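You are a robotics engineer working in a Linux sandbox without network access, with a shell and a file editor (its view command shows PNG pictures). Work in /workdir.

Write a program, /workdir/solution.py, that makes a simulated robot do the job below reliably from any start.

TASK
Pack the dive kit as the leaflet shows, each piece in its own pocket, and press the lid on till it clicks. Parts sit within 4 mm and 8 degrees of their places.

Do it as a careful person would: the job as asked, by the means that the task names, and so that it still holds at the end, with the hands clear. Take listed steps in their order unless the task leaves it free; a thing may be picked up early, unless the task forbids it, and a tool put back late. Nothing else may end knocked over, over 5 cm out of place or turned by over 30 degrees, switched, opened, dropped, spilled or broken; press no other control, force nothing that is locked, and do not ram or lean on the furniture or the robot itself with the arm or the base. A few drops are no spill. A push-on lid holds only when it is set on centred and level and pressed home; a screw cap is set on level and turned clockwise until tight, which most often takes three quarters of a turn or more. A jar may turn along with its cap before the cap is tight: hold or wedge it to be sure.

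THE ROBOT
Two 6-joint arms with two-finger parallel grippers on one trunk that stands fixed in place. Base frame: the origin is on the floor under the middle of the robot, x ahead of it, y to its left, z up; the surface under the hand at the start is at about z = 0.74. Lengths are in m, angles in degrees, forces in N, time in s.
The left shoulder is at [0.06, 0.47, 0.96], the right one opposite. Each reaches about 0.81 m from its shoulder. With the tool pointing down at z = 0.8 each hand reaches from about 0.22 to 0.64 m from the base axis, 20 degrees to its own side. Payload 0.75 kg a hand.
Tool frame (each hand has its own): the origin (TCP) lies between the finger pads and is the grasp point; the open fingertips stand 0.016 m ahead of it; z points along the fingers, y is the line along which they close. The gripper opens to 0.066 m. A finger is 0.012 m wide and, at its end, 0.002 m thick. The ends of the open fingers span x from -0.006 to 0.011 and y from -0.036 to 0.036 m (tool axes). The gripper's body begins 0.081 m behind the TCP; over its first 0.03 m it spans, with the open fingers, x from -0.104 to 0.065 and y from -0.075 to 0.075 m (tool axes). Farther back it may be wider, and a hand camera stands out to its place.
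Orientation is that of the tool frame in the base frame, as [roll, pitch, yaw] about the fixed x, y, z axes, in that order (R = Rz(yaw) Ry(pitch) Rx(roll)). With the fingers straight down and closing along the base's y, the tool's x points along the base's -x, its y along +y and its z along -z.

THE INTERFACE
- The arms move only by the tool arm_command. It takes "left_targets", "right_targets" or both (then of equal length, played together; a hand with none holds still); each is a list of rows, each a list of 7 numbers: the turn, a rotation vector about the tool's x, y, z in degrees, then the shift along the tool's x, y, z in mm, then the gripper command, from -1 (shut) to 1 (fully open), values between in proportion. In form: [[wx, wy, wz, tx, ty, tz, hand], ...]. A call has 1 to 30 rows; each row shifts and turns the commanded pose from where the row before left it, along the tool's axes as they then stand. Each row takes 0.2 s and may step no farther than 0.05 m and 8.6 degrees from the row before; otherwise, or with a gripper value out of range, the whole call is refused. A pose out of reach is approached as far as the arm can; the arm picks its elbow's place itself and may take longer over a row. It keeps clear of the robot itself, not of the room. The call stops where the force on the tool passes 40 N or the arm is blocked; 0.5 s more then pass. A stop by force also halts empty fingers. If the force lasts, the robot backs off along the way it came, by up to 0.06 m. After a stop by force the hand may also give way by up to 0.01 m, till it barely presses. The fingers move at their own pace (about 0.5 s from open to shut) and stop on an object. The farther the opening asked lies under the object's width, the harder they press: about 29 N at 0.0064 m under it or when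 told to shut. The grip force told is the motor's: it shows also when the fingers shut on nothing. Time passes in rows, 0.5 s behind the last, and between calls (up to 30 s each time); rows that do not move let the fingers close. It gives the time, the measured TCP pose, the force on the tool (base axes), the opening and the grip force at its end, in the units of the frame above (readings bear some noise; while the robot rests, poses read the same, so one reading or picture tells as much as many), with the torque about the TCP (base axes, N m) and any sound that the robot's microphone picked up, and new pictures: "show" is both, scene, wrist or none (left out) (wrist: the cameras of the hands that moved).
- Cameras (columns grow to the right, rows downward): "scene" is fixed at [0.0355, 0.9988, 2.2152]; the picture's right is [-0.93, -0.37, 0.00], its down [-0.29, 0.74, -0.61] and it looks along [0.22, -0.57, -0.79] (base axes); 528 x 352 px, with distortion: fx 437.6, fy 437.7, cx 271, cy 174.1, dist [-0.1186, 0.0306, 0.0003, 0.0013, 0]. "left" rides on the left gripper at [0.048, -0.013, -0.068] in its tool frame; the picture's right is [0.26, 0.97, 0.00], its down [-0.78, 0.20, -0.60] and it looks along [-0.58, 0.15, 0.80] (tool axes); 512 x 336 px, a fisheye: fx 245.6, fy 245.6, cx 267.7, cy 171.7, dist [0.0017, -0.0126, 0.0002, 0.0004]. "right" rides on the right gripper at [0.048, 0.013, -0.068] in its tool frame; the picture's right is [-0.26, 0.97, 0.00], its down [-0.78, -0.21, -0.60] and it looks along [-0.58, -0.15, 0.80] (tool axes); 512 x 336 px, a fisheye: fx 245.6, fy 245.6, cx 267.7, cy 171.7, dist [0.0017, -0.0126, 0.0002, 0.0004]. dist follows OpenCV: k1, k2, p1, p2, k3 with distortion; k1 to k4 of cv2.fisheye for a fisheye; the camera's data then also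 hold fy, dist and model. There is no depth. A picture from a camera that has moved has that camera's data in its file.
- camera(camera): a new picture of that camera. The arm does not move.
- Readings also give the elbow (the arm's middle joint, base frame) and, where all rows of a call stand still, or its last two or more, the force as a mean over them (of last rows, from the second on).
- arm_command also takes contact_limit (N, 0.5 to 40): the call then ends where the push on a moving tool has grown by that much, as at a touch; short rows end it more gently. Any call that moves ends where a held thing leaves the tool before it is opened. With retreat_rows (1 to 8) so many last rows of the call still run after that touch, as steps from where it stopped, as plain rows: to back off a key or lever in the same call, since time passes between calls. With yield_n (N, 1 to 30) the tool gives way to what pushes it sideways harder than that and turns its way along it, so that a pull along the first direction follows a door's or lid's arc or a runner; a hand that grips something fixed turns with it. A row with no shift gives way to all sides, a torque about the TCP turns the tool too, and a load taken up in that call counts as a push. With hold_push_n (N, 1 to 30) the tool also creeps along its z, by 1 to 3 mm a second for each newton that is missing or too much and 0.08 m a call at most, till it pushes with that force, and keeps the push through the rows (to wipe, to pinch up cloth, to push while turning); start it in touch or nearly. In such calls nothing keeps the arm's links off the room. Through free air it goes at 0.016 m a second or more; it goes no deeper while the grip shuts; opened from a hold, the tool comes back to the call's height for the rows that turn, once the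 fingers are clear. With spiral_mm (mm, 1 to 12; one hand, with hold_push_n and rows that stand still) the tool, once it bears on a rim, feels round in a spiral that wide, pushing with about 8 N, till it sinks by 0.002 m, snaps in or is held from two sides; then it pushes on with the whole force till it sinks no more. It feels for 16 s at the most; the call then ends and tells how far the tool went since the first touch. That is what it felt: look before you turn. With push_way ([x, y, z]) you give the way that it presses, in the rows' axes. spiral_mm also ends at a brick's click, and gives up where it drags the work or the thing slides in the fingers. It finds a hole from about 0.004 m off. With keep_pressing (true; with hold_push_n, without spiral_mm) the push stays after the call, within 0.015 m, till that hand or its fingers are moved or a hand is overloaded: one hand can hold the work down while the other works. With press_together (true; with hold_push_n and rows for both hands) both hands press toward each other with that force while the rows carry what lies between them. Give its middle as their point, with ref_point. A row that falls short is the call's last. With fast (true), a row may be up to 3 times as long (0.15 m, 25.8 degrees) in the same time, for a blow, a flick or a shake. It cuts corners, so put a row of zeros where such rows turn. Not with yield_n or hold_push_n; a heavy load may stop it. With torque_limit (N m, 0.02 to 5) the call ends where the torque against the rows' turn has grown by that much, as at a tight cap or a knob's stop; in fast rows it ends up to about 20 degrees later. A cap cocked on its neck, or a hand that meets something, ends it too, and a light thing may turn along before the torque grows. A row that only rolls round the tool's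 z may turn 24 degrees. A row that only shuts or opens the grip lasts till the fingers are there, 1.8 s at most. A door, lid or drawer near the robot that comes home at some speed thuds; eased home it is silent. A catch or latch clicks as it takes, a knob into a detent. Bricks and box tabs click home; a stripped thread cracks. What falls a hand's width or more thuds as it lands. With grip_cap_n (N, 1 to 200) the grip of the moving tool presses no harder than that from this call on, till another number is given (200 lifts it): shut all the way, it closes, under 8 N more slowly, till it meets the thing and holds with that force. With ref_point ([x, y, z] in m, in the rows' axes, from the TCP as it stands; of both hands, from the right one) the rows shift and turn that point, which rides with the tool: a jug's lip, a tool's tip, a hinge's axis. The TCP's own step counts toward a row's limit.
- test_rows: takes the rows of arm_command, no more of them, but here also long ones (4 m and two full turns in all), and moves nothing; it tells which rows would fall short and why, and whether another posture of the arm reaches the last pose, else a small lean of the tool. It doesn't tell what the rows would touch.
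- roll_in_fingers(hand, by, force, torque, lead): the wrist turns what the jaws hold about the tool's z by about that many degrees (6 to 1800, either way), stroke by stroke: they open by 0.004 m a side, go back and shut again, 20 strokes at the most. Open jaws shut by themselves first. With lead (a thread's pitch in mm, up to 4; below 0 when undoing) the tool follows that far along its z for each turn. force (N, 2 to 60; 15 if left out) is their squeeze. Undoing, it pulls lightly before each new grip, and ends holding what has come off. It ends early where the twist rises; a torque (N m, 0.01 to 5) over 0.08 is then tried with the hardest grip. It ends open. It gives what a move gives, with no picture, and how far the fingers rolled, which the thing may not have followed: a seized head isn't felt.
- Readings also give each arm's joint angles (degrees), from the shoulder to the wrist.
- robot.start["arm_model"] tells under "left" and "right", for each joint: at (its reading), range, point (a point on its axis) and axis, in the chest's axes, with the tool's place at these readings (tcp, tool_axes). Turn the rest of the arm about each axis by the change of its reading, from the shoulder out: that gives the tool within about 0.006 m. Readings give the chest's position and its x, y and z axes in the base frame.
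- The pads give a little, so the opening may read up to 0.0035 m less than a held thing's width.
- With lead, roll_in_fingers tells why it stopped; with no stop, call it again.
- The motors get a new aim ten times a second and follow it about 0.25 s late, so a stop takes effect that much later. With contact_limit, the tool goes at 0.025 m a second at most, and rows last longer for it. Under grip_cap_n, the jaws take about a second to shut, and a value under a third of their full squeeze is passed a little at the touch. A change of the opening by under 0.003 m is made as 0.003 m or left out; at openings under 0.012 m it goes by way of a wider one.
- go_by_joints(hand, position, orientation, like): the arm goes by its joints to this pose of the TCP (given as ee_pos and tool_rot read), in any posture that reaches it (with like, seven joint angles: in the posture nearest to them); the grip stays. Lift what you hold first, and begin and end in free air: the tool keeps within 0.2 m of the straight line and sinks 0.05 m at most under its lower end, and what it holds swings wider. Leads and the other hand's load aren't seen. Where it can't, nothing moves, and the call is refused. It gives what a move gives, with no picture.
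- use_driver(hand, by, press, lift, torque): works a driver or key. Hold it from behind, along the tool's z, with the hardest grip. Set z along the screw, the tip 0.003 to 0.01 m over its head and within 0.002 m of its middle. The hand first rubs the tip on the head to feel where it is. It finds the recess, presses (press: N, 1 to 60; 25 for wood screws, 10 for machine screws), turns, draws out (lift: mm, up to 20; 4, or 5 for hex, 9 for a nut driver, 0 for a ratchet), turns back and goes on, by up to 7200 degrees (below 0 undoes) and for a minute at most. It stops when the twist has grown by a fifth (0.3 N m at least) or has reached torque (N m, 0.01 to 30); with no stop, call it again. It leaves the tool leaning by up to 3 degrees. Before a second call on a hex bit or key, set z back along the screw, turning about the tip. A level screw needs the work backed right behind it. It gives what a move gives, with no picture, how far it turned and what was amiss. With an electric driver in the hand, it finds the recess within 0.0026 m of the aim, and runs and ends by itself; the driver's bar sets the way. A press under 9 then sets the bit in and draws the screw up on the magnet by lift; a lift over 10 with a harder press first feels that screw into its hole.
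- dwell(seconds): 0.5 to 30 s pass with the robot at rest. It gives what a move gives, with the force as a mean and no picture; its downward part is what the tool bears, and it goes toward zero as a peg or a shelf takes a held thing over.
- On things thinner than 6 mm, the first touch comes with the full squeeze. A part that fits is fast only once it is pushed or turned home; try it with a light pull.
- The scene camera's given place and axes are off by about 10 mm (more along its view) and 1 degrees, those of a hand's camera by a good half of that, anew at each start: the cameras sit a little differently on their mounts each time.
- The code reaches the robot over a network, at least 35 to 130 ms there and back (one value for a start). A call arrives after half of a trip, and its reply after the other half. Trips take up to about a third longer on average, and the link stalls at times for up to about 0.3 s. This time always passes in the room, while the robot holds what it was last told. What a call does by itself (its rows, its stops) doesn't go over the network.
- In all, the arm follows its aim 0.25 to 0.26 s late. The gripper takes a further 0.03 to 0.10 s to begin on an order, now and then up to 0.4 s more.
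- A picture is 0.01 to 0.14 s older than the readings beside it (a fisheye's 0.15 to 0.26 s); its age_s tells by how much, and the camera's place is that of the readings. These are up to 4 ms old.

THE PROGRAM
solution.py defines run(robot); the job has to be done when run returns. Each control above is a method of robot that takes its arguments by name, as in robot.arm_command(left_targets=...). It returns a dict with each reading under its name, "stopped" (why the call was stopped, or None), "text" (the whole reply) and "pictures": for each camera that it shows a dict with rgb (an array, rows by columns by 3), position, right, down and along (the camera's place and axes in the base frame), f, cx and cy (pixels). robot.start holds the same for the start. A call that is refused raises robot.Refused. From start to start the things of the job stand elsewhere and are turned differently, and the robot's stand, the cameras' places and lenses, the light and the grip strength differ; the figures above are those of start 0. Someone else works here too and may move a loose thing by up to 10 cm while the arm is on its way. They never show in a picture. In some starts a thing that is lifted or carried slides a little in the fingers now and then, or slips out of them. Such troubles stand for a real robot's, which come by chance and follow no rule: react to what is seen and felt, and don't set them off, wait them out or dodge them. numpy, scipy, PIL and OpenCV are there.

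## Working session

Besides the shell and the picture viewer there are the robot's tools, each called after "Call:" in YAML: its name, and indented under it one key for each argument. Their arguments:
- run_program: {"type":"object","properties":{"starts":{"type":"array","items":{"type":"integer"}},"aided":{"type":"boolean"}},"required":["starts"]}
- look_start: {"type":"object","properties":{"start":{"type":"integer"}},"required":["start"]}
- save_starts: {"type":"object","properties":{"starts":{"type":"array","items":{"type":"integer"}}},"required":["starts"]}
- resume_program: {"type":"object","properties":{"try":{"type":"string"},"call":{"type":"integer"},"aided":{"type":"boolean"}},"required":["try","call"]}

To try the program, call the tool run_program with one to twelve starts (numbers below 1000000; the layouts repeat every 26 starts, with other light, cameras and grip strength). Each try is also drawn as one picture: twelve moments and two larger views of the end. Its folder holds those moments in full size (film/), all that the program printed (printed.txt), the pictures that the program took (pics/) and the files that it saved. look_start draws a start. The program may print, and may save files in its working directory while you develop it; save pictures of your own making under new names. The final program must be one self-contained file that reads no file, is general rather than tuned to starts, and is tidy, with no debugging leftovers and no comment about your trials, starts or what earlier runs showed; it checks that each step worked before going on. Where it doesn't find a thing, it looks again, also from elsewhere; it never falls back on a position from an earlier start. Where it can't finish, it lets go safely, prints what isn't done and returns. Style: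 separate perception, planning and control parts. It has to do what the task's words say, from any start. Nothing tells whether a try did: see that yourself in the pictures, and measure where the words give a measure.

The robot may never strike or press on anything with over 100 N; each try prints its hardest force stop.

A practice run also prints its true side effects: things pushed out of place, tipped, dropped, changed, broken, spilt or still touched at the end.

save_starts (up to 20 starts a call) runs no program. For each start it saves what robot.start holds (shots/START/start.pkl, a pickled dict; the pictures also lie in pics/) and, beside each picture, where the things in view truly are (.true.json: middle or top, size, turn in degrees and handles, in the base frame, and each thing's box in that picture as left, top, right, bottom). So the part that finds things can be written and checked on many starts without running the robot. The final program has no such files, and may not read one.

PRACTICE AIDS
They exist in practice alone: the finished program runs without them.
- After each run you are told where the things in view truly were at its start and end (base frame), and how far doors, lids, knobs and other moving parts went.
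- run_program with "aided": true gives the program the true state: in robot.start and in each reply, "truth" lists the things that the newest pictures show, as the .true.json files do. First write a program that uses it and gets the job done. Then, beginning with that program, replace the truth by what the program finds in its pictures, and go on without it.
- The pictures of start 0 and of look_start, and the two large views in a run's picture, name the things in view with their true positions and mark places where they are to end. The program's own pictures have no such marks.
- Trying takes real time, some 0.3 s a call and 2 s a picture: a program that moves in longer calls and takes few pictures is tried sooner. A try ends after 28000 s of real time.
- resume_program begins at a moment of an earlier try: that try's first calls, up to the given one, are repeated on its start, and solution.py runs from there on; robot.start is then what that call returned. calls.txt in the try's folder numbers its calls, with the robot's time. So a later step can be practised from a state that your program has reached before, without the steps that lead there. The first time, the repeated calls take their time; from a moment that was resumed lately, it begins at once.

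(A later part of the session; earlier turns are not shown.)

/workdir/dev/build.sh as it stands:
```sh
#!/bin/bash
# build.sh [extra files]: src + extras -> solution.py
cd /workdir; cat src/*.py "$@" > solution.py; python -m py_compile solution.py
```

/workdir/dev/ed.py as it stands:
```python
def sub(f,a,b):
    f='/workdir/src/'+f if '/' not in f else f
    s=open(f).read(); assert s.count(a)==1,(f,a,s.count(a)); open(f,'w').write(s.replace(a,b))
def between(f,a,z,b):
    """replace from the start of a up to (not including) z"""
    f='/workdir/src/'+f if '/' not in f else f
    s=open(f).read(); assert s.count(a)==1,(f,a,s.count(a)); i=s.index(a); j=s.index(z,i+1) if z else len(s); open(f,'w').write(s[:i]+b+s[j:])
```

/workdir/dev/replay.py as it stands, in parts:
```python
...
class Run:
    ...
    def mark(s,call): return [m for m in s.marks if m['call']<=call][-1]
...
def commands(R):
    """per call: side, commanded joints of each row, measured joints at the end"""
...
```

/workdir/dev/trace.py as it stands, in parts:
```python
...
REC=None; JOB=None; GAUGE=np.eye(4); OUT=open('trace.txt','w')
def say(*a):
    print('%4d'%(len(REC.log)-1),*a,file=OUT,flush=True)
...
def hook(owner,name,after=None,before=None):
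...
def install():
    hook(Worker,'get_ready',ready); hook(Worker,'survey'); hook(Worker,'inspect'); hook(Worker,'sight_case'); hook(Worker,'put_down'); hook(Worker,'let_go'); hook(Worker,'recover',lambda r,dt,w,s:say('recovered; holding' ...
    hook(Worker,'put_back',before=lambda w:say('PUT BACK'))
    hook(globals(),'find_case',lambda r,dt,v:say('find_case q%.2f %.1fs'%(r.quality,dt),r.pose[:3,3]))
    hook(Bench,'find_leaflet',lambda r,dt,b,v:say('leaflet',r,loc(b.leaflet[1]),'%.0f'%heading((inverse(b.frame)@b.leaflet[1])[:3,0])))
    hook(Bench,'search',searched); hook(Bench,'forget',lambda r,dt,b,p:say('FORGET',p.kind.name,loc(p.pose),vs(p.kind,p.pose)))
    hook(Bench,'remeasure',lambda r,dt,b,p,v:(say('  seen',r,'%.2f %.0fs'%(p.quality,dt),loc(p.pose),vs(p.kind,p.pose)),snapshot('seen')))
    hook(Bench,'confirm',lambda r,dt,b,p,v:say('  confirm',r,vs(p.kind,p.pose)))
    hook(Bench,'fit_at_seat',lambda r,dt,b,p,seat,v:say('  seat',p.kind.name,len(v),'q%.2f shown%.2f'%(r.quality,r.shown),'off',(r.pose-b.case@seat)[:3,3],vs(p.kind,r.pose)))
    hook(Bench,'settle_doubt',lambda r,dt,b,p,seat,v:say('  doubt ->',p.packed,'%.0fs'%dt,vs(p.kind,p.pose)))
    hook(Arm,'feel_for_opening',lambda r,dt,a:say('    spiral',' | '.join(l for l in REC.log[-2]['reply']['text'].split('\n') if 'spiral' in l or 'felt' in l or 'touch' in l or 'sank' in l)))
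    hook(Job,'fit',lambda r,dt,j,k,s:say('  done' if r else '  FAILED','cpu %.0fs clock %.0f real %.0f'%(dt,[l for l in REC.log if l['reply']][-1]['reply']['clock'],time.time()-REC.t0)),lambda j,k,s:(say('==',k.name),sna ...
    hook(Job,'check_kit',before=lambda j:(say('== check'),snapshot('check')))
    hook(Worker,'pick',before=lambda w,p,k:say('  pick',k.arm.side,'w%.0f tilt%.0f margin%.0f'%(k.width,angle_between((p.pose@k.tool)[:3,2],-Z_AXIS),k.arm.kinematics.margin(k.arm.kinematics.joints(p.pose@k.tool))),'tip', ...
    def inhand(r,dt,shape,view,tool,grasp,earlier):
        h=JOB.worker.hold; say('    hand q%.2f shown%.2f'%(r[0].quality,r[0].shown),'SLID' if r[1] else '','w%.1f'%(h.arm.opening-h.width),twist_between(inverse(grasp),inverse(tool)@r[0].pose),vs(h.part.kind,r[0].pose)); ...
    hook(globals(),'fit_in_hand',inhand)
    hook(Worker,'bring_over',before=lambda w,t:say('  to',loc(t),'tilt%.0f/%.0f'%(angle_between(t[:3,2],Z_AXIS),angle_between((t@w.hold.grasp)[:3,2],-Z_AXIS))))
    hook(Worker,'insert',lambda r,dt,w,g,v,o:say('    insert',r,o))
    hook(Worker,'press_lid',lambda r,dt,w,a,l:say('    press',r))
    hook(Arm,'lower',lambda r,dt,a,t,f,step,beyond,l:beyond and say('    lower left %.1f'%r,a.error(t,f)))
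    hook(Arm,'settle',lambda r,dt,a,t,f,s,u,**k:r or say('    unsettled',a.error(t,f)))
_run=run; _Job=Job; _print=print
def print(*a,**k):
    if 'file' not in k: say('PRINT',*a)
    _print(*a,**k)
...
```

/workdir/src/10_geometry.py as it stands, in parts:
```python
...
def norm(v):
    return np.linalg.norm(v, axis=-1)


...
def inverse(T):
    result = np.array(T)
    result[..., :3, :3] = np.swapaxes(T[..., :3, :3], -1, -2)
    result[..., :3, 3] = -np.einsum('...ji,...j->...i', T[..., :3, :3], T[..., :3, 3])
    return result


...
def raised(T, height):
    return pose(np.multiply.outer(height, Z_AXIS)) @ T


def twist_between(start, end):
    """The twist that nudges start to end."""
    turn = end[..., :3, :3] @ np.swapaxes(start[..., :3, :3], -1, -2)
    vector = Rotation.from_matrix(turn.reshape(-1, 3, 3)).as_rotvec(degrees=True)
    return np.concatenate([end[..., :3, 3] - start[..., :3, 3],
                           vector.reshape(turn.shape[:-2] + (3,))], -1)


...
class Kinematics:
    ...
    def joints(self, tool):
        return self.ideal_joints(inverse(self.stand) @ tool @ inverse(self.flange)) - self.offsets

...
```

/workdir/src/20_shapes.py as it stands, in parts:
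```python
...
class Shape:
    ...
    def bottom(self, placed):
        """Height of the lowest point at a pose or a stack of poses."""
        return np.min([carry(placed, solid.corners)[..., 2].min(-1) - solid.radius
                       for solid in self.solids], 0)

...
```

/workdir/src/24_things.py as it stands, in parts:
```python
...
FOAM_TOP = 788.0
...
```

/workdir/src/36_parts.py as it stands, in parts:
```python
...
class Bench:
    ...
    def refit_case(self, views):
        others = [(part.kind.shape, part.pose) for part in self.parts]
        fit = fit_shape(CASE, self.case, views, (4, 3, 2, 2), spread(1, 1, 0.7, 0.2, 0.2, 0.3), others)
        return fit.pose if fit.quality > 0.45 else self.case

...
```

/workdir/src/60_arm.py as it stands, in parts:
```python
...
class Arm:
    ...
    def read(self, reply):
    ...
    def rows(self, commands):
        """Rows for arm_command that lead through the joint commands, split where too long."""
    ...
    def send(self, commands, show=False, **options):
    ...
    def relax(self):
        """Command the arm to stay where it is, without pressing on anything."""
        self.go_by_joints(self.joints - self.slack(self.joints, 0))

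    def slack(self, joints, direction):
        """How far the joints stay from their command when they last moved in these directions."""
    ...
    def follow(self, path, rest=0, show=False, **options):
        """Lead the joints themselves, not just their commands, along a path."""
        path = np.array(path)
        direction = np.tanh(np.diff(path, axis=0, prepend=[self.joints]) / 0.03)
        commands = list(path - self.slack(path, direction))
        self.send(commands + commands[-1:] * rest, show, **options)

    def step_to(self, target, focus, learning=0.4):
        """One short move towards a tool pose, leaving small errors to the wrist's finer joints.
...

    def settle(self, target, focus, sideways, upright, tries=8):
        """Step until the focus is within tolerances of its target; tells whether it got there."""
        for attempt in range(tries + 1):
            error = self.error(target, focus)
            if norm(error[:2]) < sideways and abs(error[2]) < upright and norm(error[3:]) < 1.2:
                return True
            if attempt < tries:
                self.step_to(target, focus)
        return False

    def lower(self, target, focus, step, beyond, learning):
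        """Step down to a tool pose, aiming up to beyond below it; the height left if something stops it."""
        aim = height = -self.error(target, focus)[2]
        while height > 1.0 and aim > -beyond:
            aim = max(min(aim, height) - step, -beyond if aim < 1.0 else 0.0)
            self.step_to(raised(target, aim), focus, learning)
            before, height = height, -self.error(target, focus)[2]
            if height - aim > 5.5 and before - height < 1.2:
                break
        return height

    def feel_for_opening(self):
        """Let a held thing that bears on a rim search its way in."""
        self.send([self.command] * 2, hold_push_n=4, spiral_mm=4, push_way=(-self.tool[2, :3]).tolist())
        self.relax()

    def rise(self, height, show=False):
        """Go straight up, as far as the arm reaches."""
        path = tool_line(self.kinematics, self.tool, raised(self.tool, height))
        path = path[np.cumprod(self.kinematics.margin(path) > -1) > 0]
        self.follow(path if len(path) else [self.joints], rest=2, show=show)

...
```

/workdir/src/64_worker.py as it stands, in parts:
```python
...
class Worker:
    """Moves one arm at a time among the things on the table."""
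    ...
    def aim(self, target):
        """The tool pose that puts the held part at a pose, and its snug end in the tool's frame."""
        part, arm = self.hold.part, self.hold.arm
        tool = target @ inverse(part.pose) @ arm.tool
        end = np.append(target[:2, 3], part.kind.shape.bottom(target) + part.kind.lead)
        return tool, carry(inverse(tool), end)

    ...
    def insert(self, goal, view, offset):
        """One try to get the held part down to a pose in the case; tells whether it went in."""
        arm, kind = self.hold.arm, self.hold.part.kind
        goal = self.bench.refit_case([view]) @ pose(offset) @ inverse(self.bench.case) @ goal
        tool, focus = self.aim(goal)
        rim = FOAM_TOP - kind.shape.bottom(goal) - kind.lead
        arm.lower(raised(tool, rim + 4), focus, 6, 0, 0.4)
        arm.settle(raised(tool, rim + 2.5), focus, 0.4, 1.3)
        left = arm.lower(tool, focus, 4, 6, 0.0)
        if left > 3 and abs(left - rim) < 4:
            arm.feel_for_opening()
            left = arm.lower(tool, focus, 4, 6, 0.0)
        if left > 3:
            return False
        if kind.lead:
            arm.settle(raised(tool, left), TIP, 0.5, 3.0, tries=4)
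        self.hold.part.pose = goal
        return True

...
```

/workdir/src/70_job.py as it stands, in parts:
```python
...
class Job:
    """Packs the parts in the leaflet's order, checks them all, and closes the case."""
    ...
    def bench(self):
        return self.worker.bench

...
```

Call:
run_program:
  starts: [26,35,39,32]
  aided: true

```text
start 26: the program ran to its end; ended at 1723 s after 906 calls; force stops 1, the hardest at 40 N; side effects: none; picture: runs/019_start26/film.png
truly, at the start (base frame, m): silver housing middle [0.61, -0.19, 0.768], turned -85.0 degrees; kit camera middle [0.65, -0.32, 0.763], turned 18.0 degrees; twin charger middle [0.64, -0.449, 0.762], turned 1.0 degrees; yellow float middle [0.389, -0.279, 0.762], turned -156.0 degrees; green dive light middle [0.315, -0.2, 0.76], turned -167.0 degrees; blue buckle middle [0.337, -0.359, 0.761], turned -178.0 degrees; blue buckle middle [0.553, -0.474, 0.758], turned 36.0 degrees; red filter middle [0.5, -0.21, 0.774], turned 0.0 degrees; purple filter middle [0.5, -0.24, 0.774], turned 0.0 degrees; orange filter middle [0.5, -0.18, 0.774], turned 0.0 degrees; white battery middle [0.583, -0.376, 0.765], turned -4.0 degrees; white battery middle [0.5, -0.315, 0.769], turned 0.0 degrees; white battery middle [0.5, -0.345, 0.769], turned 0.0 degrees; black knob screw middle [0.411, -0.587, 0.762], turned 22.0 degrees; black knob screw middle [0.482, -0.464, 0.761], turned 173.0 degrees; clear case lid middle [0.475, 0.325, 0.779], turned 1.0 degrees
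truly, at the end (base frame, m): silver housing middle [0.61, -0.19, 0.768], turned -85.0 degrees; kit camera middle [0.65, -0.321, 0.763], turned 18.0 degrees; twin charger middle [0.64, -0.45, 0.762], turned 1.0 degrees; yellow float middle [0.446, 0.096, 0.787], turned 90.0 degrees; green dive light middle [0.315, -0.2, 0.76], turned -167.0 degrees; blue buckle middle [0.446, -0.002, 0.79], turned 90.0 degrees; blue buckle middle [0.553, -0.475, 0.758], turned 35.0 degrees; red filter middle [0.498, 0.144, 0.782], turned 0.0 degrees; purple filter middle [0.5, -0.241, 0.774], turned 0.0 degrees; orange filter middle [0.5, -0.181, 0.774], turned 0.0 degrees; white battery middle [0.583, -0.376, 0.765], turned -4.0 degrees; white battery middle [0.498, 0.05, 0.786], turned 0.0 degrees; white battery middle [0.501, -0.346, 0.769], turned 0.0 degrees; black knob screw middle [0.58, -0.09, 0.783], turned -146.0 degrees; black knob screw middle [0.541, -0.089, 0.783], turned 64.0 degrees; clear case lid middle [0.512, 0.029, 0.812], turned 90.0 degrees
pped in row 2 (right hand): it sank and bears again, or is held from two sides; the commanded pose is now the measured one
Setback: stopped in row 2 (right hand): it sank and bears again, or is held from two sides; the commanded pose is now the measured one
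Setback: stopped in row 2 (right hand): it sank and bears again, or is held from two sides; the commanded pose is now the measured one
Setback: stopped in row 2 (right hand): it sank and bears again, or is held from two sides; the commanded pose is now the measured one
Setback: stopped in row 2 (right hand): it sank and bears again, or is held from two sides; the commanded pose is now the measured one
Setback: stopped in row 2 (right hand): it sank and bears again, or is held from two sides; the commanded pose is now the measured one
Setback: stopped in row 2 (right hand): it sank and bears again, or is held from two sides; the commanded pose is now the measured one
Setback: stopped in row 2 (right hand): it sank and bears again, or is held from two sides; the commanded pose is now the measured one
Setback: stopped in row 2 (right hand): it sank and bears again, or is held from two sides; the commanded pose is now the measured one
Setback: stopped in row 2 (right hand): it sank and bears again, or is held from two sides; the commanded pose is now the measured one
Setback: stopped in row 2 (right hand): it sank and bears again, or is held from two sides; the commanded pose is now the measured one
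Setback: stopped in row 2 (right hand): it sank and bears again, or is held from two sides; the commanded pose is now the measured one
Setback: stopped in row 2 (right hand): it sank and bears again, or is held from two sides; the commanded pose is now the measured one
Setback: stopped in row 2 (right hand): it sank and bears again, or is held from two sides; the commanded pose is now the measured one
Setback: stopped in row 2 (right hand): it sank and bears again, or is held from two sides; the commanded pose is now the measured one
Setback: stopped in row 2 (right hand): it sank and bears again, or is held from two sides; the commanded pose is now the measured one
Setback: stopped in row 2 (right hand): it sank and bears again, or is held from two sides; the commanded pose is now the measured one
Setback: stopped in row 2 (left hand): the force on the tool passed its limit at 40 N (the readings are from after the stop); the commanded pose is now the measured one
The kit is packed and the lid has clicked home.

start 35: the program ran to its end; ended at 1699 s after 885 calls; force stops 1, the hardest at 40 N; side effects: none; picture: runs/019_start35/film.png
truly, at the start (base frame, m): silver housing middle [0.694, -0.168, 0.768], turned 11.0 degrees; kit camera middle [0.625, -0.301, 0.763], turned 82.0 degrees; twin charger middle [0.505, -0.561, 0.754], turned 149.0 degrees; yellow float middle [0.407, 0.017, 0.762], turned 116.0 degrees; green dive light middle [0.446, -0.313, 0.763], turned 149.0 degrees; blue buckle middle [0.605, -0.499, 0.753], turned -165.0 degrees; blue buckle middle [0.393, -0.227, 0.761], turned 0.0 degrees; red filter middle [0.55, -0.21, 0.774], turned 0.0 degrees; purple filter middle [0.55, -0.24, 0.774], turned 0.0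 degrees; orange filter middle [0.55, -0.18, 0.774], turned 0.0 degrees; white battery middle [0.725, -0.412, 0.745], turned 87.0 degrees; white battery middle [0.55, -0.315, 0.769], turned 0.0 degrees; white battery middle [0.55, -0.345, 0.769], turned 0.0 degrees; black knob screw middle [0.431, -0.391, 0.761], turned -64.0 degrees; black knob screw middle [0.782, -0.411, 0.749], turned -15.0 degrees; clear case lid middle [0.55, 0.308, 0.779], turned 0.0 degrees
truly, at the end (base frame, m): silver housing middle [0.693, -0.167, 0.768], turned 11.0 degrees; kit camera middle [0.625, -0.3, 0.763], turned 82.0 degrees; twin charger middle [0.505, -0.561, 0.754], turned 149.0 degrees; yellow float middle [0.493, 0.098, 0.787], turned -90.0 degrees; green dive light middle [0.446, -0.313, 0.763], turned 149.0 degrees; blue buckle middle [0.605, -0.499, 0.753], turned -165.0 degrees; blue buckle middle [0.493, 0.001, 0.79], turned -90.0 degrees; red filter middle [0.545, 0.146, 0.782], turned 0.0 degrees; purple filter middle [0.549, -0.24, 0.774], turned 0.0 degrees; orange filter middle [0.549, -0.18, 0.774], turned 0.0 degrees; white battery middle [0.725, -0.412, 0.745], turned 87.0 degrees; white battery middle [0.546, 0.053, 0.786], turned -180.0 degrees; white battery middle [0.548, -0.345, 0.769], turned 0.0 degrees; black knob screw middle [0.59, -0.087, 0.783], turned 79.0 degrees; black knob screw middle [0.628, -0.087, 0.783], turned -168.0 degrees; clear case lid middle [0.549, 0.309, 0.779], turned 1.0 degrees
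ed pose is now the measured one
Setback: stopped in row 2 (left hand): it sank and bears again, or is held from two sides; the commanded pose is now the measured one
Setback: stopped in row 2 (left hand): it sank and bears again, or is held from two sides; the commanded pose is now the measured one
Setback: stopped in row 2 (left hand): it sank and bears again, or is held from two sides; the commanded pose is now the measured one
Setback: stopped in row 2 (left hand): it sank and bears again, or is held from two sides; the commanded pose is now the measured one
Setback: stopped in row 2 (left hand): it sank and bears again, or is held from two sides; the commanded pose is now the measured one
Setback: stopped in row 2 (left hand): it sank and bears again, or is held from two sides; the commanded pose is now the measured one
Setback: stopped in row 2 (right hand): it sank and bears again, or is held from two sides; the commanded pose is now the measured one
Setback: stopped in row 2 (right hand): it sank and bears again, or is held from two sides; the commanded pose is now the measured one
Setback: stopped in row 2 (left hand): it sank and bears again, or is held from two sides; the commanded pose is now the measured one
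Setback: stopped in row 2 (left hand): it sank and bears again, or is held from two sides; the commanded pose is now the measured one
Setback: stopped in row 2 (left hand): it sank and bears again, or is held from two sides; the commanded pose is now the measured one
Setback: stopped in row 6 (left hand): the force on the tool passed its limit at 40 N (the readings are from after the stop); the commanded pose is now the measured one
Setback: stopped in row 2 (left hand): it sank and bears again, or is held from two sides; the commanded pose is now the measured one
Setback: stopped in row 2 (left hand): it sank and bears again, or is held from two sides; the commanded pose is now the measured one
Setback: stopped in row 2 (left hand): it sank and bears again, or is held from two sides; the commanded pose is now the measured one
Setback: stopped in row 2 (left hand): it sank and bears again, or is held from two sides; the commanded pose is now the measured one
Setback: stopped in row 2 (left hand): it sank and bears again, or is held from two sides; the commanded pose is now the measured one
Setback: stopped in row 2 (left hand): it sank and bears again, or is held from two sides; the commanded pose is now the measured one
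The lid is not on.

start 39: the program ran to its end; ended at 1872 s after 1025 calls; force stops 0; side effects: none; picture: runs/019_start39/film.png
truly, at the start (base frame, m): silver housing middle [0.575, -0.257, 0.768], turned -82.0 degrees; kit camera middle [0.635, -0.443, 0.76], turned -36.0 degrees; twin charger middle [0.481, -0.526, 0.759], turned 100.0 degrees; yellow float middle [0.319, -0.207, 0.762], turned -8.0 degrees; green dive light middle [0.327, -0.571, 0.755], turned -113.0 degrees; blue buckle middle [0.288, -0.358, 0.761], turned -105.0 degrees; blue buckle middle [0.719, -0.338, 0.753], turned -145.0 degrees; red filter middle [0.45, -0.26, 0.774], turned 0.0 degrees; purple filter middle [0.45, -0.29, 0.774], turned 0.0 degrees; orange filter middle [0.45, -0.23, 0.774], turned 0.0 degrees; white battery middle [0.567, -0.542, 0.756], turned -72.0 degrees; white battery middle [0.398, -0.359, 0.765], turned -31.0 degrees; white battery middle [0.43, -0.44, 0.765], turned 100.0 degrees; black knob screw middle [0.339, -0.439, 0.761], turned 2.0 degrees; black knob screw middle [0.316, -0.268, 0.761], turned -61.0 degrees; clear case lid middle [0.45, 0.258, 0.779], turned 0.0 degrees
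truly, at the end (base frame, m): silver housing middle [0.575, -0.257, 0.768], turned -82.0 degrees; kit camera middle [0.635, -0.443, 0.76], turned -36.0 degrees; twin charger middle [0.481, -0.527, 0.759], turned 100.0 degrees; yellow float middle [0.394, 0.047, 0.787], turned 90.0 degrees; green dive light middle [0.327, -0.571, 0.755], turned -113.0 degrees; blue buckle middle [0.395, -0.051, 0.79], turned 90.0 degrees; blue buckle middle [0.719, -0.338, 0.753], turned -145.0 degrees; red filter middle [0.447, 0.095, 0.782], turned 180.0 degrees; purple filter middle [0.45, -0.29, 0.774], turned 0.0 degrees; orange filter middle [0.45, -0.23, 0.774], turned 0.0 degrees; white battery middle [0.567, -0.542, 0.756], turned -72.0 degrees; white battery middle [0.447, 0.002, 0.786], turned 0.0 degrees; white battery middle [0.43, -0.44, 0.765], turned 100.0 degrees; black knob screw middle [0.528, -0.138, 0.784], turned 171.0 degrees; black knob screw middle [0.49, -0.139, 0.784], turned -162.0 degrees; clear case lid middle [0.461, -0.021, 0.812], turned 90.0 degrees
is now the measured one
Setback: stopped in row 2 (right hand): it sank and bears again, or is held from two sides; the commanded pose is now the measured one
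Setback: stopped in row 2 (right hand): it sank and bears again, or is held from two sides; the commanded pose is now the measured one
Setback: stopped in row 2 (right hand): it sank and bears again, or is held from two sides; the commanded pose is now the measured one
Setback: stopped in row 2 (right hand): it sank and bears again, or is held from two sides; the commanded pose is now the measured one
Setback: stopped in row 2 (right hand): it sank and bears again, or is held from two sides; the commanded pose is now the measured one
Setback: stopped in row 2 (right hand): it sank and bears again, or is held from two sides; the commanded pose is now the measured one
Setback: stopped in row 2 (right hand): it sank and bears again, or is held from two sides; the commanded pose is now the measured one
Setback: stopped in row 2 (right hand): it sank and bears again, or is held from two sides; the commanded pose is now the measured one
Setback: stopped in row 2 (right hand): it sank and bears again, or is held from two sides; the commanded pose is now the measured one
Setback: stopped in row 2 (right hand): it sank and bears again, or is held from two sides; the commanded pose is now the measured one
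Setback: stopped in row 2 (right hand): it sank and bears again, or is held from two sides; the commanded pose is now the measured one
Setback: stopped in row 2 (right hand): it sank and bears again, or is held from two sides; the commanded pose is now the measured one
Setback: stopped in row 2 (right hand): it sank and bears again, or is held from two sides; the commanded pose is now the measured one
Setback: stopped in row 2 (right hand): it sank and bears again, or is held from two sides; the commanded pose is now the measured one
Setback: stopped in row 2 (right hand): it sank and bears again, or is held from two sides; the commanded pose is now the measured one
Setback: stopped in row 2 (right hand): it sank and bears again, or is held from two sides; the commanded pose is now the measured one
Setback: stopped in row 2 (left hand): it sank and bears again, or is held from two sides; the commanded pose is now the measured one
Setback: stopped in row 2 (left hand): it sank and bears again, or is held from two sides; the commanded pose is now the measured one
The kit is packed and the lid has clicked home.

start 32: the program ran to its end; ended at 850 s after 389 calls; force stops 0; side effects: none; picture: runs/019_start32/film.png
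truly, at the start (base frame, m): silver housing middle [0.669, -0.184, 0.766], turned -93.0 degrees; kit camera middle [0.336, -0.159, 0.763], turned 161.0 degrees; twin charger middle [0.624, -0.433, 0.762], turned -136.0 degrees; yellow float middle [0.362, -0.299, 0.762], turned -31.0 degrees; green dive light middle [0.437, -0.528, 0.755], turned -74.0 degrees; blue buckle middle [0.344, -0.547, 0.753], turned 37.0 degrees; blue buckle middle [0.645, -0.268, 0.761], turned -161.0 degrees; red filter middle [0.5, -0.21, 0.774], turned 0.0 degrees; purple filter middle [0.5, -0.24, 0.774], turned 0.0 degrees; orange filter middle [0.5, -0.18, 0.774], turned 0.0 degrees; white battery middle [0.551, -0.317, 0.765], turned 98.0 degrees; white battery middle [0.448, -0.328, 0.765], turned 134.0 degrees; white battery middle [0.5, -0.345, 0.769], turned 0.0 degrees; black knob screw middle [0.408, -0.191, 0.761], turned -112.0 degrees; black knob screw middle [0.567, -0.175, 0.761], turned 29.0 degrees; clear case lid middle [0.523, 0.341, 0.779], turned 179.0 degrees
truly, at the end (base frame, m): silver housing middle [0.669, -0.184, 0.766], turned -93.0 degrees; kit camera middle [0.336, -0.159, 0.763], turned 161.0 degrees; twin charger middle [0.624, -0.433, 0.762], turned -136.0 degrees; yellow float middle [0.443, 0.097, 0.787], turned 90.0 degrees; green dive light middle [0.437, -0.528, 0.755], turned -74.0 degrees; blue buckle middle [0.344, -0.547, 0.753], turned 37.0 degrees; blue buckle middle [0.444, 0.0, 0.79], turned -90.0 degrees; red filter middle [0.496, 0.145, 0.782], turned 0.0 degrees; purple filter middle [0.5, -0.24, 0.774], turned 0.0 degrees; orange filter middle [0.5, -0.18, 0.774], turned 0.0 degrees; white battery middle [0.496, 0.052,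 0.786], turned 0.0 degrees; white battery middle [0.448, -0.328, 0.765], turned 134.0 degrees; white battery middle [0.5, -0.345, 0.769], turned 0.0 degrees; black knob screw middle [0.539, -0.088, 0.783], turned -153.0 degrees; black knob screw middle [0.578, -0.088, 0.783], turned 79.0 degrees; clear case lid middle [0.51, 0.03, 0.812], turned 90.0 degrees
Setback: stopped in row 2 (right hand): it sank and bears again, or is held from two sides; the commanded pose is now the measured one
The kit is packed and the lid has clicked home.
```

```bash
cd /workdir; for s in 26 35 39 32; do echo "== $s"; grep STOPPED runs/019_start$s/trace.txt | sed 's/.*hand): //' | cut -c1-70 | sort | uniq -c; done; sed -n '/== lid/,$p' runs/019_start32/trace.txt | cut -c1-150; sed -n '/== lid/,$p' runs/019_start26/trace.txt | cut -c1-150 | head -40;  sed -n '/== lid/,$p' runs/019_start35/trace.txt | grep -v "PRINT\|recovered" | cut -c1-150 | head -50
```

```text
== 26
     24 it sank and bears again, or is held from two sides; the commanded pose
      1 the force on the tool passed its limit at 40 N (the readings are from 
== 35
     25 it sank and bears again, or is held from two sides; the commanded pose
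      1 the force on the tool passed its limit at 40 N (the readings are from 
== 39
     26 it sank and bears again, or is held from two sides; the commanded pose
== 32
      1 it sank and bears again, or is held from two sides; the commanded pose
 341 == lid
 344   seen True 0.95 0s [-311   12   -9] err[-0.6  0.  -0.1] yaw-0.2 tilt3/3
 344   pick left w16 tilt24 margin14 tip [ 0.  -0.  25.5] 
 348   confirm True err[-0.3 -0.1  0.1] yaw-0.2 tilt3/3
 355     hand q0.97 shown0.45  w0.0 [ 0.6  0.   0.1  0.2  0.2 -0.2] err[-0.3  0.5  0.8] yaw-0.3 tilt3/3
 355   to [ 1  0 25] tilt0/25
 358     hand q0.95 shown0.46  w0.0 [ 0.7 -0.  -0.1  0.2  0.1 -0.3] err[ 0.1 -0.1  0.5] yaw0.2 tilt1/1
 371     unsettled [-0.   0.5 -0.8 -0.1  0.1  0. ]
 375     lower left 2.9 [ 0.1  0.9 -2.9  0.1  0.1 -0. ]
 375     insert True (1.6, 1.6, 0)
 383     lower left 1.4 [-0.9  0.8 -1.4  0.2  0.1  0.1]
 387 HEARD heard: snap
 388     press True
 388   done cpu 3s clock 846 real 828
 389 PRINT The kit is packed and the lid has clicked home.
 848 == lid
 851   seen True 0.93 0s [-295  -35   -9] err[-0.4  0.3  0.3] yaw-0.2 tilt0/0
 851   pick left w16 tilt25 margin14 tip [ 0.   0.  25.5] 
 853   confirm True err[-0.2  0.3  0.4] yaw-0.2 tilt0/0
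 862     hand q0.97 shown0.44  w0.0 [ 0.2  0.1  0.  -0.  -0.1 -0. ] err[-0.7  0.2  0.2] yaw-0.5 tilt0/0
 862   to [ 1  1 25] tilt0/25
 864     hand q0.90 shown0.44  w0.0 [ 0.8 -0.2 -1.3  0.1 -0.  -0. ] err[-0.2  0.2 -0.3] yaw-0.4 tilt0/0
 876     unsettled [ 0.5  0.4  3.6 -0.1 -0.   0.2]
 879     lower left 4.2 [ 0.2  1.2 -4.2  0.1  0.1  0.3]
 880 STOPPED stopped in row 2 (left hand): the force on the tool passed its limit at 40 N (the readings are from after the stop); the commanded pose i
 880 PRINT Setback: stopped in row 2 (left hand): the force on the tool passed its limit at 40 N (the readings are from after the stop); the commanded
 882 recovered; holding True
 882   to [ 1  1 25] tilt0/25
 884     hand q0.90 shown0.44  w0.0 [-0.1 -0.  -0.5 -0.1 -0.2 -0.2] err[ 0.5 -0.2  0.4] yaw0.0 tilt1/1
 892     lower left 2.0 [-0.3  0.5 -2.   0.   0.1 -0.1]
 892     insert True (1.6, 1.6, 0)
 899     lower left 2.0 [-1.9  1.6 -2.   0.3  0.6 -0.3]
 904 HEARD heard: snap
 905     press True
 905   done cpu 3s clock 1720 real 1761
 906 PRINT The kit is packed and the lid has clicked home.
 701 == lid
 703   seen True 0.96 0s [-278  -10   -9] err[-0.4  0.  -0. ] yaw0.0 tilt0/0
 703   pick left w16 tilt45 margin7 tip [ 0.   0.  25.5] 
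 705   confirm True err[-0.2 -0.1  0.1] yaw-0.0 tilt0/0
 712     hand q0.95 shown0.45  w0.0 [ 0.2  0.2 -0.2  0.   0.3 -0.1] err[-0.3 -0.3 -0.2] yaw0.4 tilt0/0
 712   to [ 1  1 25] tilt0/45
 715     hand q0.96 shown0.45  w0.0 [ 0.4  0.2 -0.4 -0.   0.4 -0. ] err[-0.6 -0.2  0.4] yaw-0.1 tilt0/0
 728     lower left 4.5 [-1.3  2.5 -4.5  1.1 -0.1 -0. ]
 729 STOPPED stopped in row 2 (left hand): it sank and bears again, or is held from two sides; the commanded pose is now the measured one
 731   to [ 1  1 25] tilt0/45
 733     hand q0.95 shown0.46 SLID w0.0 [ 6.  -2.3 -3.7  1.3  1.2  0.5] err[ 0.1 -0.3  0.3] yaw0.6 tilt1/1
 733   to [ 1  1 25] tilt0/44
 735     hand q0.88 shown0.44  w0.0 [-3.9  1.3  1.8 -0.4 -0.8 -0.3] err[-0.3  0.5  1.6] yaw-0.1 tilt1/1
 745     lower left 4.4 [-0.3  1.6 -4.4  0.5  0.1  0.3]
 746 STOPPED stopped in row 2 (left hand): it sank and bears again, or is held from two sides; the commanded pose is now the measured one
 748   to [ 1  1 25] tilt0/44
 750     hand q0.94 shown0.47 SLID w0.0 [-6.4  2.3  1.5 -0.9 -3.8 -0.5] err[-0.4 -0.   0.5] yaw-0.3 tilt4/4
 750   to [ 1  1 25] tilt0/48
 752     hand q0.94 shown0.48  w0.0 [ 0.2 -0.2  0.   0.2  0.  -0. ] err[-0.3  0.2  0.2] yaw0.1 tilt0/0
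 764     unsettled [ 0.4  0.1 -0.6 -0.2 -0.2 -0. ]
 766     lower left 6.5 [-1.2  1.3 -6.5  0.3  0.4 -0.2]
 767 STOPPED stopped in row 2 (left hand): it sank and bears again, or is held from two sides; the commanded pose is now the measured one
 770   to [ 1  1 25] tilt0/48
 771 STOPPED stopped in row 6 (left hand): the force on the tool passed its limit at 40 N (the readings are from after the stop); the commanded pose i
 773   to [ 1  1 25] tilt0/48
 775     hand q0.82 shown0.47  w0.0 [ 2.2 -0.8 -1.5  1.   0.4  1. ] err[-0.2  0.2 -0.1] yaw0.1 tilt1/1
 787     unsettled [-0.3  0.4 -1.8  0.3  0.1  0.1]
 789     lower left 9.1 [-2.3  0.8 -9.1  0.5  0.4 -0. ]
 790 STOPPED stopped in row 2 (left hand): it sank and bears again, or is held from two sides; the commanded pose is now the measured one
 793   to [ 1  1 25] tilt0/48
 795     hand q0.93 shown0.48  w0.3 [ 0.3 -1.1 -0.3  1.4 -0.8  1. ] err[-0.3  0.1  0.6] yaw-0.3 tilt2/2
 803     unsettled [-0.3 -0.3  0.2  0.5 -0.3 -0.1]
 806     lower left 4.0 [ 1.   2.9 -4.   0.3  0.3  0.7]
 807 STOPPED stopped in row 2 (left hand): it sank and bears again, or is held from two sides; the commanded pose is now the measured one
 809   to [ 1  1 25] tilt0/48
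 811     hand q0.95 shown0.51  w0.0 [-0.6 -0.3 -1.3  0.7 -4.3  0.3] err[-0.4 -0.6 -0.2] yaw-0.3 tilt4/4
 819     lower left 5.9 [-1.   1.5 -5.9  0.1  0.4  0.1]
 820 STOPPED stopped in row 2 (left hand): it sank and bears again, or is held from two sides; the commanded pose is now the measured one
 823   to [ 1  1 25] tilt0/48
 825     hand q0.97 shown0.53 SLID w0.0 [-0.9  0.5 -2.6 -1.  -5.7 -0.5] err[-0.5  0.9  0.4] yaw-0.5 tilt6/6
 825   to [ 1  1 25] tilt0/54
 827     hand q0.97 shown0.52  w0.0 [ 1.4  0.9 -0.8 -0.2  0.1  0. ] err[-0.4 -0.  -0.4] yaw0.0 tilt0/0
 836     lower left 7.7 [-0.9  1.2 -7.7  0.6  0.   0.1]
 837 STOPPED stopped in row 2 (left hand): it sank and bears again, or is held from two sides; the commanded pose is now the measured one
 840   to [ 1  1 25] tilt0/54
 842     hand q0.97 shown0.52  w0.0 [ 0.1  0.1 -0.9  0.  -1.6 -0.3] err[-0.   0.1  0.5] yaw0.3 tilt2/2
 855     lower left 6.5 [-0.6  1.4 -6.5  0.4  0.1 -0.1]
 856 STOPPED stopped in row 2 (left hand): it sank and bears again, or is held from two sides; the commanded pose is now the measured one
 859   to [ 1  1 25] tilt0/54
 861     hand q0.96 shown0.51  w0.0 [-0.7  0.3 -1.2 -0.2 -4.7 -0.5] err[-0.3 -0.3  0.1] yaw0.2 tilt5/5
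```

```bash
cd /workdir/dev; cat > u16.py <<'E'
from replay import *
for run in sys.argv[1:]:
    R=Run(run); C=commands(R); n=0
    for i,l in enumerate(R.log):
        if 'spiral_mm' in l['kw']:
            h=C[i][0]; a=R.arms[h]; a.read(R.log[i-1]['reply']); T0=a.tool; t0=R.log[i-1]['reply']['clock']; a.read(l['reply']); m=R.mark(i); k=m['parts'][m['hold'][0]][0]
            if n==0: print(l['reply']['text'][:420])
            n+=1; print(i,k[:5],twist_between(T0,a.tool)[:3].round(0).astype(int),'%.0fs'%(l['reply']['clock']-t0),end='; ')
    print()
E
python u16.py 019_start26 019_start35 019_start39
```

```text
clock: 248.7
left_ee_pos: [0.3564, 0.3803, 0.9839]
left_tool_rot: [-179.6, 15.7, 179.8]
left_contact_force: [-0.5, -0.6, 1.4]
left_mean force: [0.32, -0.08, -0.19]
left_wrist_torque: [-0.02, -0.01, 0.0]
left_gripper_width: 0.066
left_grip_force: 0.0
left_joint angles: [20.0, -16.6, 0.0, 123.7, -5.7, 58.2, 22.1]
left_elbow: [0.033, 0.48, 1.264]
right_ee_pos: [0.5381, -0.1149, 0.8033]
right_tool_rot: [-179.5, -54.6, -4
72 screw [ -3  -2 -11] 11s; 84 screw [ -3   3 -11] 16s; 99 screw [ -1  -3 -11] 12s; 147 screw [-3 -4  0] 17s; 221 screw [-2 -1 -1] 17s; 240 screw [ -3  -1 -10] 7s; 260 screw [ -4   0 -11] 7s; 282 screw [ -1   3 -11] 13s; 296 screw [ -1   3 -11] 14s; 309 screw [ -1   2 -10] 7s; 324 screw [ -3   1 -11] 12s; 345 screw [ -4   0 -10] 8s; 362 screw [ -3   0 -10] 8s; 381 screw [ -3  -2 -10] 7s; 541 buckl [ -3   2 -12] 13s; 562 buckl [ -1   0 -10] 4s; 583 buckl [ -5   1 -12] 15s; 595 buckl [  0   1 -11] 4s; 609 buckl [ -3   2 -12] 9s; 628 buckl [  0   2 -10] 3s; 641 buckl [ -3   1 -11] 10s; 662 buckl [ -3   1 -11] 11s; 683 buckl [  0   0 -10] 3s; 696 buckl [-1  1 -9] 3s; 749 screw [ 1 -4 -2] 17s; 806 buckl [  0   1 -10] 5s; 821 buckl [ -1   1 -11] 3s; 880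 lid [ 1  0 -1] 6s; 
clock: 254.4
left_ee_pos: [0.3587, 0.3802, 0.9851]
left_tool_rot: [-179.5, 16.0, -180.0]
left_contact_force: [0.9, -0.3, -0.1]
left_mean force: [0.46, -0.23, -0.09]
left_wrist_torque: [0.03, 0.03, 0.04]
left_gripper_width: 0.0658
left_grip_force: 0.0
left_joint angles: [19.9, -16.4, 0.0, 123.4, -5.8, 58.0, 22.2]
left_elbow: [0.0341, 0.4789, 1.2649]
right_ee_pos: [0.5827, -0.0951, 0.807]
right_tool_rot: [176.0, 55.9, 
72 screw [ -4   2 -12] 16s; 93 screw [ 1 -6 -1] 17s; 133 screw [-1 -4 -3] 17s; 152 screw [ -2  -1 -10] 5s; 165 screw [  0   2 -10] 5s; 182 screw [ -1   3 -11] 9s; 195 screw [ 2  0 -1] 17s; 276 batte [ -1   2 -19] 6s; 297 batte [10  3  1] 10s; 315 batte [ -4   2 -11] 5s; 334 batte [-9  0 -7] 13s; 349 batte [7 4 2] 11s; 364 batte [7 3 2] 17s; 382 batte [-9  0 -6] 16s; 423 batte [ -2   0 -18] 6s; 512 float [ 0  0 -9] 4s; 528 float [-2  3 -6] 5s; 549 float [ -2   2 -11] 6s; 590 float [ -1   1 -10] 4s; 608 float [-1  1 -9] 4s; 649 buckl [ -5   2 -11] 14s; 669 buckl [  0   2 -11] 7s; 729 lid [-3  2 -4] 7s; 746 lid [ 0  1 -3] 9s; 767 lid [-3  3 -7] 5s; 790 lid [-5  3 -7] 8s; 807 lid [-3  0 -2] 10s; 820 lid [-5  4 -6] 10s; 837 lid [-4  4 -5] 8s; 856 lid [-3  3 -7] 5s; 870 lid [-4  3 -7] 10s; 
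clock: 267.5
left_ee_pos: [0.3575, 0.3815, 0.9825]
left_tool_rot: [-179.6, 16.1, -179.8]
left_contact_force: [0.5, 0.1, 0.4]
left_mean force: [0.25, -0.13, -0.13]
left_wrist_torque: [0.01, -0.01, -0.03]
left_gripper_width: 0.0659
left_grip_force: 0.0
left_joint angles: [19.8, -16.6, 0.0, 124.1, -5.9, 57.4, 22.4]
left_elbow: [0.0328, 0.48, 1.2639]
right_ee_pos: [0.4891, -0.1476, 0.805]
right_tool_rot: [178.4, -39.0, 1
92 screw [ -3   3 -11] 8s; 110 screw [ -3   3 -10] 8s; 129 screw [ -4   2 -10] 14s; 149 screw [-1 -5  0] 17s; 172 screw [ -3  -2 -10] 7s; 187 screw [ -2   4 -10] 8s; 200 screw [ -4   3 -10] 13s; 217 screw [ -4   4 -10] 13s; 248 screw [  0   3 -10] 9s; 264 screw [-4 -1  0] 17s; 283 screw [ -4   2 -10] 8s; 316 screw [  0   3 -11] 14s; 334 screw [ -3   4 -10] 13s; 398 screw [ -4   3 -10] 15s; 415 screw [ -2   2 -10] 16s; 426 screw [ -5  -1 -10] 16s; 439 screw [ -3   3 -10] 9s; 456 screw [ -2   2 -10] 15s; 473 screw [ -1   4 -10] 15s; 492 screw [ -3   2 -10] 17s; 531 batte [ 5 -9  0] 11s; 577 red f [ -2   0 -27] 7s; 632 float [ 0 -1 -9] 4s; 717 screw [ -1   3 -10] 9s; 736 screw [ -3  -2 -11] 13s; 754 screw [2 4 0] 17s; 775 screw [-3 -9  0] 13s; 808 screw [  0  -1 -11] 17s; 870 screw [  0  -4 -10] 8s; 894 screw [ 2 -8  0] 17s; 968 lid [-1  2 -3] 9s; 991 lid [-4  3 -1] 13s; 
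```

```bash
cd /workdir/dev; python - <<'E'
from ed import *
between('60_arm.py','    def feel_for_opening','    def rise(self','''    def feel_for_opening(self):
        """Let a held thing that bears on a rim search its way in."""
        self.read(self.robot.arm_command(
            **{self.side + '_targets': self.rows([self.command] * 2)},
            hold_push_n=4, spiral_mm=4, push_way=(-self.tool[2, :3]).tolist()))
        self.relax()

''')
between('60_arm.py','    def settle(self','    def lower(self','''    def settle(self, target, focus, sideways, upright, tries):
        """Step until the focus is within tolerances of its target, which widen from try to try."""
        for attempt in range(tries):
            error, leeway = self.error(target, focus), 1 + 0.15 * attempt
            if norm(error[:2]) < leeway * sideways and abs(error[2]) < leeway * upright and norm(error[3:]) < 1.2:
                break
            self.step_to(target, focus)

''')
sub('64_worker.py','focus, 0.4, 1.3)','focus, 0.3, 0.9, tries=14)')
t='/workdir/dev/trace.py'
between(t,"    hook(Arm,'settle'","_run=run","")
E
cat > e12.py <<'E'


def plunge(arm,target,rows,pre,share=0.85):
    goal=arm.kinematics.joints(target); start=arm.joints; d=np.tanh((goal-start)/0.1)
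    path=np.linspace(start,goal,rows+1)[1:]
    cmds=[start-arm.slack(start,share*d)]*pre+list(path-arm.slack(path,d))
    arm.send(cmds+cmds[-1:])
_insert=Worker.insert
def insert(self,goal,view,offset):
    arm,kind=self.hold.arm,self.hold.part.kind
    if not hasattr(self.hold.part,'tested'):
        self.hold.part.tested=True
        g=self.bench.refit_case([view])@inverse(self.bench.case)@goal
        tool,focus=self.aim(g); rim=FOAM_TOP-kind.shape.bottom(g)-kind.lead
        for n in range(24):
            s='ABCE'[n%4]
            arm.lower(raised(tool,rim+4),focus,6,0,0.4); c=len(REC.log)
            arm.settle(raised(tool,rim+(2.5 if s=='A' else 2.0)),focus,0.3,0.9,14); e=arm.error(raised(tool,rim),focus); c=len(REC.log)-c
            t=raised(tool,rim-7)
            if s=='A': arm.lower(t,focus,4,0,0.0)
            if s=='B': plunge(arm,t,2,2)
            if s=='C': plunge(arm,t,2,0)
            if s=='E': plunge(arm,t,9,2)
            f=arm.error(raised(tool,rim),focus); say('TRIAL',kind.name,s,int(f[2]>3),c,e[:3],f[:3])
            arm.follow([arm.kinematics.joints(raised(tool,rim+12))],rest=1)
        return False
    return _insert(self,goal,view,offset)
Worker.insert=insert
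def RESUME(job):
    job.seats=[job.seats[i] for i in (13,10)]; job.packed=[None]*2; Job.check_kit=lambda j:1/0
E
cd ..; dev/build.sh dev/trace.py dev/e12.py
```

```text
(no output)
```

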